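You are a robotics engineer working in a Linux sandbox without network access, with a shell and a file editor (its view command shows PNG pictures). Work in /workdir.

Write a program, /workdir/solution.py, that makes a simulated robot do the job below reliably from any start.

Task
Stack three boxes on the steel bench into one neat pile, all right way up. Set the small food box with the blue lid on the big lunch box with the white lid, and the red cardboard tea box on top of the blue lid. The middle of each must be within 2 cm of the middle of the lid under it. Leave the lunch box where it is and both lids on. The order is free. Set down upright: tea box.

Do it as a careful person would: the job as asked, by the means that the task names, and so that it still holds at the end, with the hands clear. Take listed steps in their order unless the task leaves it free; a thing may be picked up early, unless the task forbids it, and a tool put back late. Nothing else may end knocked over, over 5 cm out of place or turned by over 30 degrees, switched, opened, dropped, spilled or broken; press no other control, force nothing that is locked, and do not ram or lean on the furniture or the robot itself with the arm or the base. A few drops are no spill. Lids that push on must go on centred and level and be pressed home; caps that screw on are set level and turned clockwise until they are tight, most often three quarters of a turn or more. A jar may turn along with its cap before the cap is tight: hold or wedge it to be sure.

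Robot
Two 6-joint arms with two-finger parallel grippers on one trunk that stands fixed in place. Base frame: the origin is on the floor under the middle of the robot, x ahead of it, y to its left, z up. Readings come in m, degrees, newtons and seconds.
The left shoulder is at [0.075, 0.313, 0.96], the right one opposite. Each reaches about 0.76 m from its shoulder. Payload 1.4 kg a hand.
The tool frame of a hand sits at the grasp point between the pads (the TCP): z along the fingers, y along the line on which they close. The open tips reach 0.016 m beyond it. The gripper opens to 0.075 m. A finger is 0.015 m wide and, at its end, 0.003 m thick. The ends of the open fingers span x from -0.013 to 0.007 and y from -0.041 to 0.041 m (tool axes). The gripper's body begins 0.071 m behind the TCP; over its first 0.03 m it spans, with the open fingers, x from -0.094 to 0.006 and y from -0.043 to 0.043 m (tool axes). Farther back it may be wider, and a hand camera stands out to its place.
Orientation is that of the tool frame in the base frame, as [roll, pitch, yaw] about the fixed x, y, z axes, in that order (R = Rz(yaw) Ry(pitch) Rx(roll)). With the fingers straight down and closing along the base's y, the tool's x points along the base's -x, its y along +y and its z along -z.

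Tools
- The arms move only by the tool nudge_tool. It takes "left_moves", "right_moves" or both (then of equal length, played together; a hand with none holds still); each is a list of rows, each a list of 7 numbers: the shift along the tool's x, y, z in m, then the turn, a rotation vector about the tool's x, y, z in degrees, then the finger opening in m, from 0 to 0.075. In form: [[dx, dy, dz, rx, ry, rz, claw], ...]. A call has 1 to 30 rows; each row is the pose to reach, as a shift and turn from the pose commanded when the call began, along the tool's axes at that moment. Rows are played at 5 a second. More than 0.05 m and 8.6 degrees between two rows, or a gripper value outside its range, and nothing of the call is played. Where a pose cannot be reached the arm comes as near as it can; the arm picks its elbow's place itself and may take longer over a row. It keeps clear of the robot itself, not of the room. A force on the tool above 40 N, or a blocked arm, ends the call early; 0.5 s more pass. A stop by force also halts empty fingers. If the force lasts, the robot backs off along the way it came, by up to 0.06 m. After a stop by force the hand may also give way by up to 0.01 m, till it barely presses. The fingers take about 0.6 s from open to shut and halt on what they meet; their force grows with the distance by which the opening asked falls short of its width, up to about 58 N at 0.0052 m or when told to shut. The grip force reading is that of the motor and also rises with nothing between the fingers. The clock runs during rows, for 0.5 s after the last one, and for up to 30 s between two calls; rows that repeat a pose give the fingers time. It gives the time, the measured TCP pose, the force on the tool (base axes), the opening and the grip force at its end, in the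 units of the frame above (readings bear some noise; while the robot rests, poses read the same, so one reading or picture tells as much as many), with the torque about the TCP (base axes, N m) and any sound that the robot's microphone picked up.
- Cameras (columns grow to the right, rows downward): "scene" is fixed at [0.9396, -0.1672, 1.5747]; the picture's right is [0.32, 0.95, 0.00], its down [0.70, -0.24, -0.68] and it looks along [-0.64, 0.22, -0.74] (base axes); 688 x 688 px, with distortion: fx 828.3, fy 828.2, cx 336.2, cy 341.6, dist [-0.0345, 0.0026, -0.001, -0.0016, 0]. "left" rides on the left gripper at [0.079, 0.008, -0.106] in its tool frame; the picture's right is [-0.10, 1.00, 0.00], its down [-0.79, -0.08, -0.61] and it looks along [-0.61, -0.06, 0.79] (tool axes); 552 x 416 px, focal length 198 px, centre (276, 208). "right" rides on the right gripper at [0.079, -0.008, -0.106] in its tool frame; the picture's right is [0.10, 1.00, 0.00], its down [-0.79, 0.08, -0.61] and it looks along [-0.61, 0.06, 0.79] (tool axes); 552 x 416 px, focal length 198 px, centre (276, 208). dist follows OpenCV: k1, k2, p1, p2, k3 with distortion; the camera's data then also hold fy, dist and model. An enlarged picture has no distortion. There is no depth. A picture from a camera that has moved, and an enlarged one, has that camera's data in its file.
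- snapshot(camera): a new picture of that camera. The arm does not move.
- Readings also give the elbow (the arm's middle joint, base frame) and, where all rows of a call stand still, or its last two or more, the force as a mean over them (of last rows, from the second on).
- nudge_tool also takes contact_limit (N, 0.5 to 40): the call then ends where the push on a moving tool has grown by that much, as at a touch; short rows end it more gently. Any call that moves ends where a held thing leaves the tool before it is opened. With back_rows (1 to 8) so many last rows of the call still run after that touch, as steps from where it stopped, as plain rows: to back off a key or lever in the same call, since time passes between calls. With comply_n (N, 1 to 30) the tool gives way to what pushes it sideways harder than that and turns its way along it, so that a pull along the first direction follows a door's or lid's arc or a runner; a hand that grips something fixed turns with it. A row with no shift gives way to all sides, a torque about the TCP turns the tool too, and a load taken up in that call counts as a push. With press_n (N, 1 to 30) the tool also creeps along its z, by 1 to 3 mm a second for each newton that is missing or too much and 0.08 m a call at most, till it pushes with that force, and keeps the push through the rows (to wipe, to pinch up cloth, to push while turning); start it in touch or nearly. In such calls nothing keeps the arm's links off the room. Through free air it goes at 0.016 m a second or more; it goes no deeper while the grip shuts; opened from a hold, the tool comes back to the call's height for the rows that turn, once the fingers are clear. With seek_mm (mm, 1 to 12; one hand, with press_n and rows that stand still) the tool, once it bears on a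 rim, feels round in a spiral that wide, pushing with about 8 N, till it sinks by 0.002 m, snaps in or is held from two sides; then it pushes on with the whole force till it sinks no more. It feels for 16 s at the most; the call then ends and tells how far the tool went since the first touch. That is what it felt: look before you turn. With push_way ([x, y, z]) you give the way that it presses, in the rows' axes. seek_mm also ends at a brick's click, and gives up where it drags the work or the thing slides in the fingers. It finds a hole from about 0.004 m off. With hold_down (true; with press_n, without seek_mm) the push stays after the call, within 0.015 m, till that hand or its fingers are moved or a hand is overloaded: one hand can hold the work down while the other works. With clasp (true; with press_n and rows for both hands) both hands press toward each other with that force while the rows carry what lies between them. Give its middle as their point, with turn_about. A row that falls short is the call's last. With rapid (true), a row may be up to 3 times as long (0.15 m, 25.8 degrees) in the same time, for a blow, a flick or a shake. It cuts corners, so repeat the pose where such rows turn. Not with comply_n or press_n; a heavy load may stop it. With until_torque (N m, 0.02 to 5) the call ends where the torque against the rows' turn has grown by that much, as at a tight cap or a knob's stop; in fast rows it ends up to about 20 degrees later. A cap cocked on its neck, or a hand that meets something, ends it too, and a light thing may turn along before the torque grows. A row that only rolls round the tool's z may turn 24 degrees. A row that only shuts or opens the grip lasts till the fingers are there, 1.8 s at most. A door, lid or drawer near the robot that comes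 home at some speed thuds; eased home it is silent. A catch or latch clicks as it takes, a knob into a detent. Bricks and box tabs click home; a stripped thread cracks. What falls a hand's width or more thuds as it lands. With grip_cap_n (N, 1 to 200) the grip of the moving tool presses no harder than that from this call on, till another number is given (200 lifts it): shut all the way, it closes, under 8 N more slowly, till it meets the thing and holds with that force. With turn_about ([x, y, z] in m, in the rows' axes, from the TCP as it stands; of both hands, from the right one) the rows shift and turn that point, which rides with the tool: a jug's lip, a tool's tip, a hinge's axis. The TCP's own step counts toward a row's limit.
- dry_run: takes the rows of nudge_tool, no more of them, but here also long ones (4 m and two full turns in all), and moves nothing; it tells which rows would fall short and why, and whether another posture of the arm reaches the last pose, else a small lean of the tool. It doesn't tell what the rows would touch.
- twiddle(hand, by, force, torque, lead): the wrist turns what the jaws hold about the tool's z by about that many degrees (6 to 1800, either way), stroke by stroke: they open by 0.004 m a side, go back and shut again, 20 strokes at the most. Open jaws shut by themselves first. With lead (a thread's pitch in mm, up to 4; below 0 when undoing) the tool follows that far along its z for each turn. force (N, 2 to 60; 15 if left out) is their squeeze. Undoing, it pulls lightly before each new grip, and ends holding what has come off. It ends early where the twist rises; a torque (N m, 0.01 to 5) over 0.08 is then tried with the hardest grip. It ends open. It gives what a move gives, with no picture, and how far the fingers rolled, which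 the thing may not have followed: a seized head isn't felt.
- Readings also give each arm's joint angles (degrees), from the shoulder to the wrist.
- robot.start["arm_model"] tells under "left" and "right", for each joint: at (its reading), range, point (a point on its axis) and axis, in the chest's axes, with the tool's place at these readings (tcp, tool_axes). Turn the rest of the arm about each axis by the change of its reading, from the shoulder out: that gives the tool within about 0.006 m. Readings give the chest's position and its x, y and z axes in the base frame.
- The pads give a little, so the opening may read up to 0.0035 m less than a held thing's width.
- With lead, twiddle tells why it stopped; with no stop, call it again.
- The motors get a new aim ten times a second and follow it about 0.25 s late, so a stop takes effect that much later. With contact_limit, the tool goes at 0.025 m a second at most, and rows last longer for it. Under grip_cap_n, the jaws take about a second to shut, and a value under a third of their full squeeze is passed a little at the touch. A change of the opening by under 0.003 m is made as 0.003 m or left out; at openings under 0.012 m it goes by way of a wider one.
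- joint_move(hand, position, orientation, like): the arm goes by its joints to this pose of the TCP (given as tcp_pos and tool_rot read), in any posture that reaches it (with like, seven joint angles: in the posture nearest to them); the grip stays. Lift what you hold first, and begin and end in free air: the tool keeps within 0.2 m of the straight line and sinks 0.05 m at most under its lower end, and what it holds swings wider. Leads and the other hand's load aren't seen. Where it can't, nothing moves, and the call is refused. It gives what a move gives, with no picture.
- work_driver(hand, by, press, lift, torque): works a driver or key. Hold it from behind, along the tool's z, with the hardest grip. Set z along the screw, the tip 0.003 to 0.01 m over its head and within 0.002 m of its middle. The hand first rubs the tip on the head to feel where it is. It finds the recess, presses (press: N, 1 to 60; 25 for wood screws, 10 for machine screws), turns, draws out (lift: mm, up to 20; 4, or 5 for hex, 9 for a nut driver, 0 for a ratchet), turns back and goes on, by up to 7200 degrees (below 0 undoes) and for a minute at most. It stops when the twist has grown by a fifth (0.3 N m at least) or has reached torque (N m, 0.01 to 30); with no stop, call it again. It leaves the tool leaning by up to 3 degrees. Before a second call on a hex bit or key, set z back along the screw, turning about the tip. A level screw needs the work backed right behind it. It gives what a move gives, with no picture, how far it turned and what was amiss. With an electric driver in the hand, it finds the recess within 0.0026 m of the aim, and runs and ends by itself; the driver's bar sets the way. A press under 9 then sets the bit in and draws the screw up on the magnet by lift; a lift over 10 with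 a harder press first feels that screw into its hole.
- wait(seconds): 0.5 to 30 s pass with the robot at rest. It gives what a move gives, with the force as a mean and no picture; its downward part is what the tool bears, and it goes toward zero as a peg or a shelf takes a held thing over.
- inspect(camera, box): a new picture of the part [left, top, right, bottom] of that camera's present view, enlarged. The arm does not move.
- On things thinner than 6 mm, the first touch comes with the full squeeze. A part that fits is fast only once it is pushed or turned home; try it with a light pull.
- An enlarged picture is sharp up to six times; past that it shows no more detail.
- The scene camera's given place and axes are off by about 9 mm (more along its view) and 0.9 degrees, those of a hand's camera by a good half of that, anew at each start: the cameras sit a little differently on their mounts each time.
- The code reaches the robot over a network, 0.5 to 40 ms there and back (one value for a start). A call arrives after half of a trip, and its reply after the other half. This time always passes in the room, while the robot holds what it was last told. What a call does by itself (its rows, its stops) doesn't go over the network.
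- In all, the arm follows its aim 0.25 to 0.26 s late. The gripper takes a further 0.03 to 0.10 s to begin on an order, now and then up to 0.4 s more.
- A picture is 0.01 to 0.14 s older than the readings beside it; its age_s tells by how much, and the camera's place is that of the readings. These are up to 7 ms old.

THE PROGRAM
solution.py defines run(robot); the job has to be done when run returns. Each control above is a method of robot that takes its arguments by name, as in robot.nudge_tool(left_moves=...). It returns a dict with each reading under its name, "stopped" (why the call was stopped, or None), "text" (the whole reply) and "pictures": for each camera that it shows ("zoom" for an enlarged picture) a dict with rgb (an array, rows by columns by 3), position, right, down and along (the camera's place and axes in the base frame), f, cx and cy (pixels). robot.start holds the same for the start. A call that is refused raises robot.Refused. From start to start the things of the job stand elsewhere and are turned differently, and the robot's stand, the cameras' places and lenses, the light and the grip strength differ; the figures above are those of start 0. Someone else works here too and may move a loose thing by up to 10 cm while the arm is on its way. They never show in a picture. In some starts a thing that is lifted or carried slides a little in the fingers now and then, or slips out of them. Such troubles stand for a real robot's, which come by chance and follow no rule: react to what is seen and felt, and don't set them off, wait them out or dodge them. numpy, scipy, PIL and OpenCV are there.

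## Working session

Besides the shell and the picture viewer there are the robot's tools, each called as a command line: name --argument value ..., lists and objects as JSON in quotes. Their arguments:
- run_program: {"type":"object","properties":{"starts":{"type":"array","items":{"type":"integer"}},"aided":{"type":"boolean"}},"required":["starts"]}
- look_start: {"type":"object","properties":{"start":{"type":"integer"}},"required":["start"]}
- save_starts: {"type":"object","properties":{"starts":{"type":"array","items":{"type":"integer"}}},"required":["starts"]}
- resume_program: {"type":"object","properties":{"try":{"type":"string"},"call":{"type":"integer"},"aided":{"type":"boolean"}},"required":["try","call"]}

Start 0 reads:
time_s: 0.0
left_tcp_pos: [0.2403, 0.4892, 1.0303]
left_tool_rot: [179.2, 0.0, -179.9]
left_wrist_force: [0.6, 0.3, 0.5]
left_ft_torque: [0.0, -0.02, 0.0]
left_width: 0.075
left_finger_force: 0.0
left_joint angles: [-39.9, 5.1, 0.0, 87.7, 86.7, 90.6, -39.7]
left_elbow: [0.0941, 0.3279, 1.2229]
right_tcp_pos: [0.2528, -0.1029, 1.0306]
right_tool_rot: [-179.3, -0.1, -179.7]
right_wrist_force: [0.6, -0.7, -0.4]
right_ft_torque: [0.01, 0.01, -0.02]
right_width: 0.075
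right_finger_force: 0.0
right_joint angles: [40.1, 9.5, 0.0, 82.8, 88.3, 90.5, 39.8]
right_elbow: [0.1089, -0.2589, 1.22]
chest position: [-0.0002, -0.0, 0.96]
chest axes: [[1.0, -0.0002, 0.0], [0.0002, 1.0, 0.0], [0.0, 0.0, 1.0]]
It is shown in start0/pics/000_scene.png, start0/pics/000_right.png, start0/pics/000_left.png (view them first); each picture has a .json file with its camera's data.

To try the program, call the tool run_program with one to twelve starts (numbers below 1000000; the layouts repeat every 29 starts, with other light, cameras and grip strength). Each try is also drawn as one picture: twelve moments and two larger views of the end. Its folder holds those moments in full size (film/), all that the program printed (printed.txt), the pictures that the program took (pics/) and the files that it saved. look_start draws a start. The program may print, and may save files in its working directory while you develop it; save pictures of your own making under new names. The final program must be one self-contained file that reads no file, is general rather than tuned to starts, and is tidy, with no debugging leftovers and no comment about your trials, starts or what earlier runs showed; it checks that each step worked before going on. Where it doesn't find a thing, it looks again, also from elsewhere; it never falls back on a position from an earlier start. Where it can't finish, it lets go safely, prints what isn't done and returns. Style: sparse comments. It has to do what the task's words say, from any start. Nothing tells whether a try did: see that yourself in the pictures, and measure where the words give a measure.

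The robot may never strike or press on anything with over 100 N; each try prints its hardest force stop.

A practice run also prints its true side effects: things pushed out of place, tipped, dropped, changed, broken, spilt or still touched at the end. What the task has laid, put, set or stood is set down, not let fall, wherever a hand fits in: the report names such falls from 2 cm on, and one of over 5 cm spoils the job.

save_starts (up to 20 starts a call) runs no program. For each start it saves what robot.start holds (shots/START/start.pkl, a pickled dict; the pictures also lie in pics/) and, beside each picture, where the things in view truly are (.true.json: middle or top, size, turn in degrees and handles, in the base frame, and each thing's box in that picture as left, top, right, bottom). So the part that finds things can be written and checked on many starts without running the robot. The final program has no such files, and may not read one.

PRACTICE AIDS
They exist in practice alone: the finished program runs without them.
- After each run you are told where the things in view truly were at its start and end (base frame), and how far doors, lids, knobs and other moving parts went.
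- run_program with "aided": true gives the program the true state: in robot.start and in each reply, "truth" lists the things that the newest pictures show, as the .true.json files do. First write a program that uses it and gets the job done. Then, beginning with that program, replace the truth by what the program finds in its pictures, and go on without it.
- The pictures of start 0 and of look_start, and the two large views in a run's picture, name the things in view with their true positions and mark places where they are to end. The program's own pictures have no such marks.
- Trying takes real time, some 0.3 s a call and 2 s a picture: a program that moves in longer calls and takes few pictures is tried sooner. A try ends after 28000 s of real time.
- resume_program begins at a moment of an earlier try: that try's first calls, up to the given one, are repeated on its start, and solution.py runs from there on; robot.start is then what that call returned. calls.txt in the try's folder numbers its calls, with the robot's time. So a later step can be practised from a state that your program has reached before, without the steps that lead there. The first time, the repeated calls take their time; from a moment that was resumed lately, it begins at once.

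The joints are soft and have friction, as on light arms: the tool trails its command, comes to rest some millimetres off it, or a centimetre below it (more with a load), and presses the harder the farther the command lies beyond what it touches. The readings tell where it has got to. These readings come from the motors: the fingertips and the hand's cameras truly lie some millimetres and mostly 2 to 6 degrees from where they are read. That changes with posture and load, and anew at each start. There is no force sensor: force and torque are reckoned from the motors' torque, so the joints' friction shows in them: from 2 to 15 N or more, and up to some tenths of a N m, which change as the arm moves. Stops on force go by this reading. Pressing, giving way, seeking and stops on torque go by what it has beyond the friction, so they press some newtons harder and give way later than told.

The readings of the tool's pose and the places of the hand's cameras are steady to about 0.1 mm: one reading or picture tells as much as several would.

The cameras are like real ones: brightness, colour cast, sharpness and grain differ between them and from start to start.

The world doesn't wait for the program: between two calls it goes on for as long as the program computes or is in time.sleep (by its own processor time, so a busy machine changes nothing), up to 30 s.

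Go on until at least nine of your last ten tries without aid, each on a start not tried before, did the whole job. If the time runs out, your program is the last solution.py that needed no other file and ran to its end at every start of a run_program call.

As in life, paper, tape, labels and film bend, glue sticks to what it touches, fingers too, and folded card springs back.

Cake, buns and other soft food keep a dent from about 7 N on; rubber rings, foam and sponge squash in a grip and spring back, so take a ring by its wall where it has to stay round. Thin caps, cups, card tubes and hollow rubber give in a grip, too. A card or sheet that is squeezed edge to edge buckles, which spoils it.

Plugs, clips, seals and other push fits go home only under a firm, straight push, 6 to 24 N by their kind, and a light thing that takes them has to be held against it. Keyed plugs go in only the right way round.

```bash
cd /workdir && ls -laR . | head -50 && cat start0/pics/*.json; nproc; free -g; python3 -c "import cv2, scipy, numpy; print(cv2.__version__, scipy.__version__, numpy.__version__)"; pip list 2>/dev/null
```

```text
.:
total 16
drwxr-xr-x  4 agent agent 4096 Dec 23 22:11 .
drwxr-xr-x 22 root  root  4096 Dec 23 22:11 ..
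drwxr-xr-x  2 agent agent 4096 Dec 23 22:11 pics
drwxr-xr-x  3 agent agent 4096 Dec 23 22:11 start0

./pics:
total 8
drwxr-xr-x 2 agent agent 4096 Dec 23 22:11 .
drwxr-xr-x 4 agent agent 4096 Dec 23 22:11 ..

./start0:
total 12
drwxr-xr-x 3 agent agent 4096 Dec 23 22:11 .
drwxr-xr-x 4 agent agent 4096 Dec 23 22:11 ..
drwxr-xr-x 2 agent agent 4096 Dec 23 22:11 pics

./start0/pics:
total 1280
drwxr-xr-x 2 agent agent   4096 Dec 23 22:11 .
drwxr-xr-x 3 agent agent   4096 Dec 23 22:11 ..
-rw-r--r-- 1 agent agent    199 Jan  1  1970 000_left.json
-rw-r--r-- 1 agent agent 343002 Jan  1  1970 000_left.png
-rw-r--r-- 1 agent agent    200 Jan  1  1970 000_right.json
-rw-r--r-- 1 agent agent 332501 Jan  1  1970 000_right.png
-rw-r--r-- 1 agent agent    277 Jan  1  1970 000_scene.json
-rw-r--r-- 1 agent agent 609556 Jan  1  1970 000_scene.png
{"position": [0.1609, 0.4957, 1.1368], "right": [0.0963, 0.9953, 0.0123], "down": [0.7882, -0.0838, 0.6097], "along": [0.6078, -0.0491, -0.7926], "f": 198.0, "cx": 276.0, "cy": 208.0, "age_s": 0.043}{"position": [0.1743, -0.1091, 1.1376], "right": [-0.1012, 0.9948, -0.0131], "down": [0.7887, 0.0882, 0.6084], "along": [0.6064, 0.0513, -0.7936], "f": 198.0, "cx": 276.0, "cy": 208.0, "age_s": 0.025}{"position": [0.9396, -0.1672, 1.5747], "right": [0.3249, 0.9458, 0.0], "down": [0.6963, -0.2392, -0.6768], "along": [-0.6401, 0.2199, -0.7362], "f": 828.3, "cx": 336.2, "cy": 341.6, "fy": 828.2, "dist": [-0.0345, 0.0026, -0.001, -0.0016, 0], "model": "radial", "age_s": 0.103}2
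               total        used        free      shared  buff/cache   available
Mem:               3           0           3           0           0           3
Swap:              0           0           0
4.12.0 1.16.1 2.3.5
```

View /workdir/start0/pics/000_scene.png

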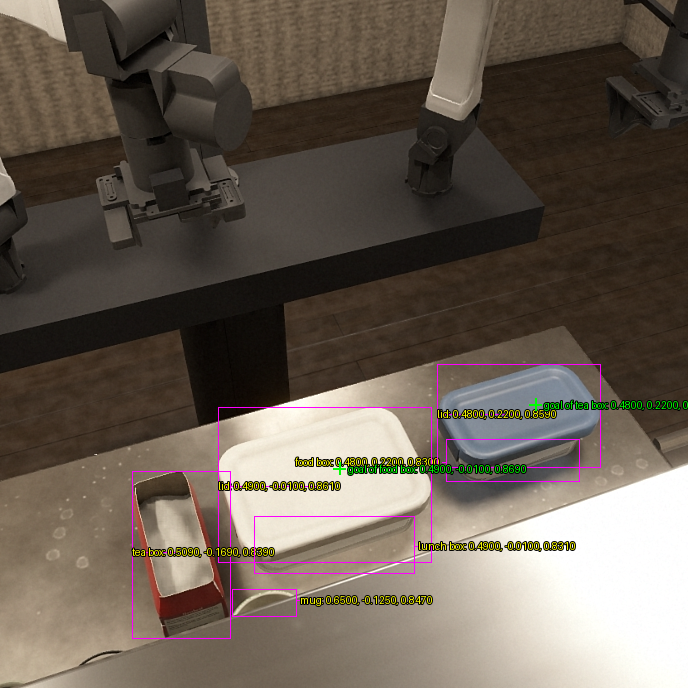

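View /workdir/start0/pics/000_right.png

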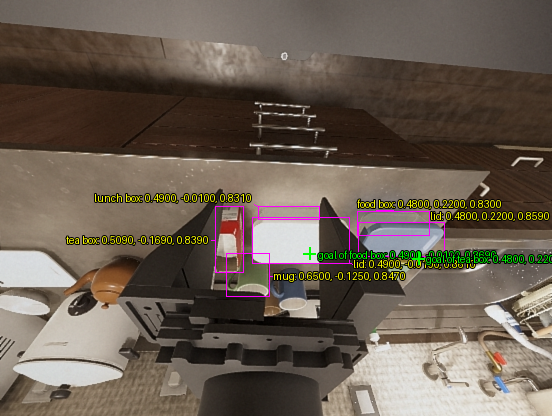

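View /workdir/start0/pics/000_left.png

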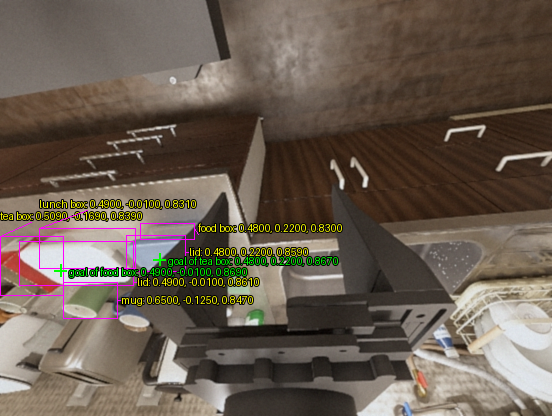

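save_starts --starts '[0,1,2,3,4,5,6,7,8,9,10,11,12,13,14,15,16,17,18,19]'

```text
shots/0: start.pkl, pics/000_scene.true.json, pics/000_right.true.json, pics/000_left.true.json
shots/1: start.pkl, pics/000_scene.true.json, pics/000_right.true.json, pics/000_left.true.json
shots/2: start.pkl, pics/000_scene.true.json, pics/000_right.true.json, pics/000_left.true.json
shots/3: start.pkl, pics/000_scene.true.json, pics/000_right.true.json, pics/000_left.true.json
shots/4: start.pkl, pics/000_scene.true.json, pics/000_right.true.json, pics/000_left.true.json
shots/5: start.pkl, pics/000_scene.true.json, pics/000_right.true.json, pics/000_left.true.json
shots/6: start.pkl, pics/000_scene.true.json, pics/000_right.true.json, pics/000_left.true.json
shots/7: start.pkl, pics/000_scene.true.json, pics/000_right.true.json, pics/000_left.true.json
shots/8: start.pkl, pics/000_scene.true.json, pics/000_right.true.json, pics/000_left.true.json
shots/9: start.pkl, pics/000_scene.true.json, pics/000_right.true.json, pics/000_left.true.json
shots/10: start.pkl, pics/000_scene.true.json, pics/000_right.true.json, pics/000_left.true.json
shots/11: start.pkl, pics/000_scene.true.json, pics/000_right.true.json, pics/000_left.true.json
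shots/12: start.pkl, pics/000_scene.true.json, pics/000_right.true.json, pics/000_left.true.json
shots/13: start.pkl, pics/000_scene.true.json, pics/000_right.true.json, pics/000_left.true.json
shots/14: start.pkl, pics/000_scene.true.json, pics/000_right.true.json, pics/000_left.true.json
shots/15: start.pkl, pics/000_scene.true.json, pics/000_right.true.json, pics/000_left.true.json
shots/16: start.pkl, pics/000_scene.true.json, pics/000_right.true.json, pics/000_left.true.json
shots/17: start.pkl, pics/000_scene.true.json, pics/000_right.true.json, pics/000_left.true.json
shots/18: start.pkl, pics/000_scene.true.json, pics/000_right.true.json, pics/000_left.true.json
shots/19: start.pkl, pics/000_scene.true.json, pics/000_right.true.json, pics/000_left.true.json
```

```bash
cd /workdir && ls -R shots/0; cat shots/0/pics/000_scene.true.json; echo; python3 -c "
import pickle, pprint, numpy as np
d=pickle.load(open('shots/0/start.pkl','rb'))
for k,v in d.items():
    if k=='pictures':
        for c,p in v.items():
            print(c,{kk:(vv if kk!='rgb' else vv.shape) for kk,vv in p.items()})
    else:
        print(k); pprint.pprint(v,width=200)
"
```

```text
shots/0:
pics
start.pkl

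shots/0/pics:
000_left.json
000_left.png
000_left.true.json
000_right.json
000_right.png
000_right.true.json
000_scene.json
000_scene.png
000_scene.true.json
{"time_s": 0.0, "things": [{"name": "food box", "centre": [0.48, 0.22, 0.83], "size": [0.162, 0.09, 0.061], "yaw": -90.0, "tilt": 0, "foot_top_z": [0.8, 0.861], "box": [446, 439, 579, 481]}, {"name": "lid", "centre": [0.49, -0.01, 0.861], "size": [0.2, 0.135, 0.017], "yaw": -90.0, "tilt": 0, "foot_top_z": [0.853, 0.87], "box": [218, 407, 431, 562]}, {"name": "tea box", "centre": [0.509, -0.169, 0.839], "size": [0.14, 0.066, 0.078], "yaw": 0.0, "tilt": 0, "foot_top_z": [0.8, 0.878], "box": [132, 471, 230, 638]}, {"name": "lid", "centre": [0.48, 0.22, 0.859], "size": [0.17, 0.098, 0.017], "yaw": -90.0, "tilt": 0, "foot_top_z": [0.851, 0.868], "box": [437, 364, 600, 467]}, {"name": "lunch box", "centre": [0.49, -0.01, 0.831], "size": [0.192, 0.127, 0.063], "yaw": -90.0, "tilt": 0, "foot_top_z": [0.8, 0.863], "box": [254, 516, 414, 573]}, {"name": "mug", "centre": [0.65, -0.125, 0.847], "size": [0.116, 0.078, 0.095], "yaw": -70.0, "tilt": 0, "foot_top_z": [0.8, 0.895], "handles": [[0.668, -0.176, 0.855]], "box": [232, 589, 296, 616]}]}
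stopped
None
text
('time_s: 0.0\n'
 'left_tcp_pos: [0.2403, 0.4892, 1.0303]\n'
 'left_tool_rot: [179.2, 0.0, -179.9]\n'
 'left_wrist_force: [0.6, 0.3, 0.5]\n'
 'left_ft_torque: [0.0, -0.02, 0.0]\n'
 'left_width: 0.075\n'
 'left_finger_force: 0.0\n'
 'left_joint angles: [-39.9, 5.1, 0.0, 87.7, 86.7, 90.6, -39.7]\n'
 'left_elbow: [0.0941, 0.3279, 1.2229]\n'
 'right_tcp_pos: [0.2528, -0.1029, 1.0306]\n'
 'right_tool_rot: [-179.3, -0.1, -179.7]\n'
 'right_wrist_force: [0.6, -0.7, -0.4]\n'
 'right_ft_torque: [0.01, 0.01, -0.02]\n'
 'right_width: 0.075\n'
 'right_finger_force: 0.0\n'
 'right_joint angles: [40.1, 9.5, 0.0, 82.8, 88.3, 90.5, 39.8]\n'
 'right_elbow: [0.1089, -0.2589, 1.22]\n'
 'chest position: [-0.0002, -0.0, 0.96]\n'
 'chest axes: [[1.0, -0.0002, 0.0], [0.0002, 1.0, 0.0], [0.0, 0.0, 1.0]]')
time_s
0.0
left_tcp_pos
[0.2403, 0.4892, 1.0303]
left_tool_rot
[179.2, 0.0, -179.9]
left_wrist_force
[0.6, 0.3, 0.5]
left_ft_torque
[0.0, -0.02, 0.0]
left_width
0.075
left_finger_force
0.0
left_joint angles
[-39.9, 5.1, 0.0, 87.7, 86.7, 90.6, -39.7]
left_elbow
[0.0941, 0.3279, 1.2229]
right_tcp_pos
[0.2528, -0.1029, 1.0306]
right_tool_rot
[-179.3, -0.1, -179.7]
right_wrist_force
[0.6, -0.7, -0.4]
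right_ft_torque
[0.01, 0.01, -0.02]
right_width
0.075
right_finger_force
0.0
right_joint angles
[40.1, 9.5, 0.0, 82.8, 88.3, 90.5, 39.8]
right_elbow
[0.1089, -0.2589, 1.22]
chest position
[-0.0002, -0.0, 0.96]
chest axes
[[1.0, -0.0002, 0.0], [0.0002, 1.0, 0.0], [0.0, 0.0, 1.0]]
scene {'position': array([ 0.9396, -0.1672,  1.5747]), 'right': array([0.3249, 0.9458, 0.    ]), 'down': array([ 0.6963, -0.2392, -0.6768]), 'along': array([-0.6401,  0.2199, -0.7362]), 'f': 828.3, 'cx': 336.2, 'cy': 341.6, 'fy': 828.2, 'dist': array([-0.0345,  0.0026, -0.001 , -0.0016,  0.    ]), 'model': 'radial', 'age_s': 0.103, 'rgb': (688, 688, 3)}
right {'position': array([ 0.1743, -0.1091,  1.1376]), 'right': array([-0.1012,  0.9948, -0.0131]), 'down': array([0.7887, 0.0882, 0.6084]), 'along': array([ 0.6064,  0.0513, -0.7936]), 'f': 198.0, 'cx': 276.0, 'cy': 208.0, 'age_s': 0.025, 'rgb': (416, 552, 3)}
left {'position': array([0.1609, 0.4957, 1.1368]), 'right': array([0.0963, 0.9953, 0.0123]), 'down': array([ 0.7882, -0.0838,  0.6097]), 'along': array([ 0.6078, -0.0491, -0.7926]), 'f': 198.0, 'cx': 276.0, 'cy': 208.0, 'age_s': 0.043, 'rgb': (416, 552, 3)}
arm_model
{'left': {'at': [-39.86, 5.12, 0.0, 87.74, 86.67, 90.6, -39.71],
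          'axis': [[0.0, 0.0, -1.0], [-0.6409, 0.7676, 0.0], [0.0, 0.0, 0.0], [-0.6409, 0.7676, 0.0], [-0.6409, 0.7676, 0.0], [0.7676, 0.6409, 0.0081], [0.0005, -0.0133, 0.9999]],
          'point': [[0.06, 0.3, -0.0409], [0.0754, 0.3128, 0.0], [0.0754, 0.3128, 0.0], [0.0934, 0.3279, 0.2629], [0.2836, 0.4866, 0.3106], [0.3143, 0.5124, 0.237], [0.284, 0.4875, 0.2013]],
          'range': [[-148.0, 173.0], [-88.0, 118.0], [0.0, 0.0], [2.0, 175.0], [-88.0, 88.0], [2.0, 178.0], [-118.0, 118.0]],
          'slides': [False, False, False, False, False, False, False],
          'tcp': [0.2399, 0.4891, 0.0704],
          'tool_axes': [[-1.0, -0.0026, 0.0005], [-0.0026, 0.9999, 0.0133], [-0.0005, 0.0133, -0.9999]]},
 'right': {'at': [40.08, 9.48, 0.0, 82.78, 88.28, 90.48, 39.8],
           'axis': [[0.0, 0.0, 1.0], [-0.6439, 0.7651, 0.0], [0.0, 0.0, 0.0], [-0.6439, 0.7651, 0.0], [-0.6439, 0.7651, 0.0], [-0.7651, -0.6439, 0.0095], [-0.0019, -0.0125, -0.9999]],
           'point': [[0.06, -0.3, -0.0409], [0.0753, -0.2871, 0.0], [0.0753, -0.2871, 0.0], [0.1086, -0.2591, 0.2604], [0.2977, -0.0999, 0.3107], [0.3274, -0.075, 0.2363], [0.2971, -0.1008, 0.2014]],
           'range': [[-148.0, 173.0], [-88.0, 118.0], [0.0, 0.0], [2.0, 175.0], [-88.0, 88.0], [2.0, 178.0], [-118.0, 118.0]],
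           'slides': [False, False, False, False, False, False, False],
           'tcp': [0.2528, -0.1027, 0.0705],
           'tool_axes': [[-1.0, -0.005, 0.002], [-0.005, 0.9999, -0.0125], [-0.0019, -0.0125, -0.9999]]}}
```

save_starts --starts '[20,21,22,23,24,25,26,27,28,29,30,31,32,33,34,35,36,37,38,39]'

```text
shots/20: start.pkl, pics/000_scene.true.json, pics/000_right.true.json, pics/000_left.true.json
shots/21: start.pkl, pics/000_scene.true.json, pics/000_right.true.json, pics/000_left.true.json
start 22: the simulator could not run this start; take another
shots/23: start.pkl, pics/000_scene.true.json, pics/000_right.true.json, pics/000_left.true.json
shots/24: start.pkl, pics/000_scene.true.json, pics/000_right.true.json, pics/000_left.true.json
shots/25: start.pkl, pics/000_scene.true.json, pics/000_right.true.json, pics/000_left.true.json
start 26: the simulator could not run this start; take another
shots/27: start.pkl, pics/000_scene.true.json, pics/000_right.true.json, pics/000_left.true.json
shots/28: start.pkl, pics/000_scene.true.json, pics/000_right.true.json, pics/000_left.true.json
shots/29: start.pkl, pics/000_scene.true.json, pics/000_right.true.json, pics/000_left.true.json
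shots/30: start.pkl, pics/000_scene.true.json, pics/000_right.true.json, pics/000_left.true.json
shots/31: start.pkl, pics/000_scene.true.json, pics/000_right.true.json, pics/000_left.true.json
shots/32: start.pkl, pics/000_scene.true.json, pics/000_right.true.json, pics/000_left.true.json
shots/33: start.pkl, pics/000_scene.true.json, pics/000_right.true.json, pics/000_left.true.json
shots/34: start.pkl, pics/000_scene.true.json, pics/000_right.true.json, pics/000_left.true.json
shots/35: start.pkl, pics/000_scene.true.json, pics/000_right.true.json, pics/000_left.true.json
shots/36: start.pkl, pics/000_scene.true.json, pics/000_right.true.json, pics/000_left.true.json
shots/37: start.pkl, pics/000_scene.true.json, pics/000_right.true.json, pics/000_left.true.json
shots/38: start.pkl, pics/000_scene.true.json, pics/000_right.true.json, pics/000_left.true.json
shots/39: start.pkl, pics/000_scene.true.json, pics/000_right.true.json, pics/000_left.true.json
```

```bash
cd /workdir && cat > show_truth.py <<'E'
import json,sys,pickle,glob,numpy as np
for s in range(40):
    th={}
    for c in ['scene','left','right']:
        for t in json.load(open(f'shots/{s}/pics/000_{c}.true.json'))['things']:
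            k=t['name']
            if k=='lid': k='lid%.2f'%t['size'][0]
            k=(k,tuple(t['centre']))
            th[k]=t
    d=pickle.load(open(f'shots/{s}/start.pkl','rb'))
    print(s,'cam',d['pictures']['scene']['position'],d['pictures']['scene']['along'],d['pictures']['scene']['f'],d['chest position'],d['left_tcp_pos'],d['right_tcp_pos'])
    for k in sorted(th):
        t=th[k];print('    ',t['name'],t['centre'],t['size'],t['yaw'],t['tilt'],t['foot_top_z'])
E
python3 show_truth.py
```

```text
0 cam [ 0.9396 -0.1672  1.5747] [-0.6401  0.2199 -0.7362] 828.3 [-0.0002, -0.0, 0.96] [0.2403, 0.4892, 1.0303] [0.2528, -0.1029, 1.0306]
     food box [0.48, 0.22, 0.83] [0.162, 0.09, 0.061] -90.0 0 [0.8, 0.861]
     lid [0.48, 0.22, 0.859] [0.17, 0.098, 0.017] -90.0 0 [0.851, 0.868]
     lid [0.49, -0.01, 0.861] [0.2, 0.135, 0.017] -90.0 0 [0.853, 0.87]
     lunch box [0.49, -0.01, 0.831] [0.192, 0.127, 0.063] -90.0 0 [0.8, 0.863]
     mug [0.65, -0.125, 0.847] [0.116, 0.078, 0.095] -70.0 0 [0.8, 0.895]
     tea box [0.509, -0.169, 0.839] [0.14, 0.066, 0.078] 0.0 0 [0.8, 0.878]
1 cam [0.5248 0.6817 1.6325] [-0.1727 -0.6763 -0.7161] 844.9 [0.0, 0.0002, 0.9599] [0.2539, 0.4765, 1.03] [0.2484, -0.1148, 1.0318]
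     food box [0.48, 0.22, 0.83] [0.162, 0.09, 0.061] -90.0 0 [0.8, 0.861]
     lid [0.48, 0.22, 0.859] [0.17, 0.098, 0.017] -90.0 0 [0.851, 0.868]
     lid [0.49, -0.01, 0.861] [0.2, 0.135, 0.017] -90.0 0 [0.853, 0.87]
     lunch box [0.49, -0.01, 0.831] [0.192, 0.127, 0.063] -90.0 0 [0.8, 0.863]
     mug [0.65, -0.125, 0.847] [0.116, 0.078, 0.095] -70.0 0 [0.8, 0.895]
     tea box [0.478, -0.315, 0.839] [0.14, 0.066, 0.078] 0.0 0 [0.8, 0.878]
2 cam [0.4888 0.9615 1.8336] [-0.1334 -0.7168 -0.6844] 895.5 [0.0001, 0.0002, 0.96] [0.2446, 0.4787, 1.0291] [0.2528, -0.1047, 1.0318]
     food box [0.43, 0.22, 0.83] [0.162, 0.09, 0.061] -90.0 0 [0.8, 0.861]
     handleless tea cup [0.585, -0.335, 0.839] [0.067, 0.065, 0.078] -90.0 0 [0.8, 0.878]
     lid [0.43, 0.22, 0.859] [0.17, 0.098, 0.017] -90.0 0 [0.851, 0.868]
     lid [0.44, -0.01, 0.861] [0.2, 0.135, 0.017] -90.0 0 [0.853, 0.87]
     lunch box [0.44, -0.01, 0.831] [0.192, 0.127, 0.063] -90.0 0 [0.8, 0.863]
     mug [0.6, -0.125, 0.847] [0.116, 0.078, 0.095] -70.0 0 [0.8, 0.895]
     tea box [0.407, -0.264, 0.839] [0.14, 0.066, 0.078] 0.0 0 [0.8, 0.878]
     tumbler [0.6, -0.25, 0.846] [0.08, 0.078, 0.092] -90.0 0 [0.8, 0.892]
3 cam [ 0.3631 -0.5987  1.5088] [ 0.0065  0.735  -0.678 ] 721.2 [0.0, -0.0001, 0.9599] [0.2447, 0.4788, 1.0298] [0.3073, -0.3027, 0.8847]
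     food box [0.48, 0.22, 0.83] [0.162, 0.09, 0.061] -90.0 0 [0.8, 0.861]
     handleless tea cup [0.635, -0.335, 0.839] [0.067, 0.065, 0.078] -90.0 0 [0.8, 0.878]
     lid [0.48, 0.22, 0.859] [0.17, 0.098, 0.017] -90.0 0 [0.851, 0.868]
     lid [0.49, -0.01, 0.861] [0.2, 0.135, 0.017] -90.0 0 [0.853, 0.87]
     lunch box [0.49, -0.01, 0.831] [0.192, 0.127, 0.063] -90.0 0 [0.8, 0.863]
     mug [0.65, -0.125, 0.847] [0.116, 0.078, 0.095] -70.0 0 [0.8, 0.895]
     tea box [0.47, -0.247, 0.839] [0.14, 0.066, 0.078] 0.0 0 [0.8, 0.878]
     teapot [0.67, -0.46, 0.847] [0.202, 0.112, 0.095] 80.0 0 [0.8, 0.895]
     teapot lid [0.67, -0.458, 0.903] [0.069, 0.069, 0.032] 80.0 0 [0.887, 0.919]
     tumbler [0.65, -0.25, 0.846] [0.08, 0.078, 0.092] -90.0 0 [0.8, 0.892]
4 cam [0.487  0.5956 1.7115] [-0.1295 -0.5908 -0.7964] 820.3 [0.0001, -0.0001, 0.9601] [0.2523, 0.4781, 1.0305] [0.3983, -0.2992, 0.8846]
     food box [0.48, 0.22, 0.83] [0.162, 0.09, 0.061] -90.0 0 [0.8, 0.861]
     handleless tea cup [0.635, -0.335, 0.839] [0.067, 0.065, 0.078] -90.0 0 [0.8, 0.878]
     lid [0.48, 0.22, 0.859] [0.17, 0.098, 0.017] -90.0 0 [0.851, 0.868]
     lid [0.49, -0.01, 0.861] [0.2, 0.135, 0.017] -90.0 0 [0.853, 0.87]
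     lunch box [0.49, -0.01, 0.831] [0.192, 0.127, 0.063] -90.0 0 [0.8, 0.863]
     mug [0.65, -0.125, 0.847] [0.116, 0.078, 0.095] -70.0 0 [0.8, 0.895]
     mug [0.71, -0.01, 0.847] [0.116, 0.078, 0.095] -120.0 0 [0.8, 0.895]
     tea box [0.491, -0.295, 0.839] [0.14, 0.066, 0.078] 0.0 0 [0.8, 0.878]
     teapot [0.67, -0.46, 0.847] [0.202, 0.112, 0.095] 80.0 0 [0.8, 0.895]
     teapot lid [0.67, -0.458, 0.903] [0.069, 0.069, 0.032] 80.0 0 [0.887, 0.919]Traceback (most recent call last):
  File "/workdir/show_truth.py", line 13, in <module>
    t=th[k];print('    ',t['name'],t['centre'],t['size'],t['yaw'],t['tilt'],t['foot_top_z'])
                                               ~^^^^^^^^
KeyError: 'size'
```

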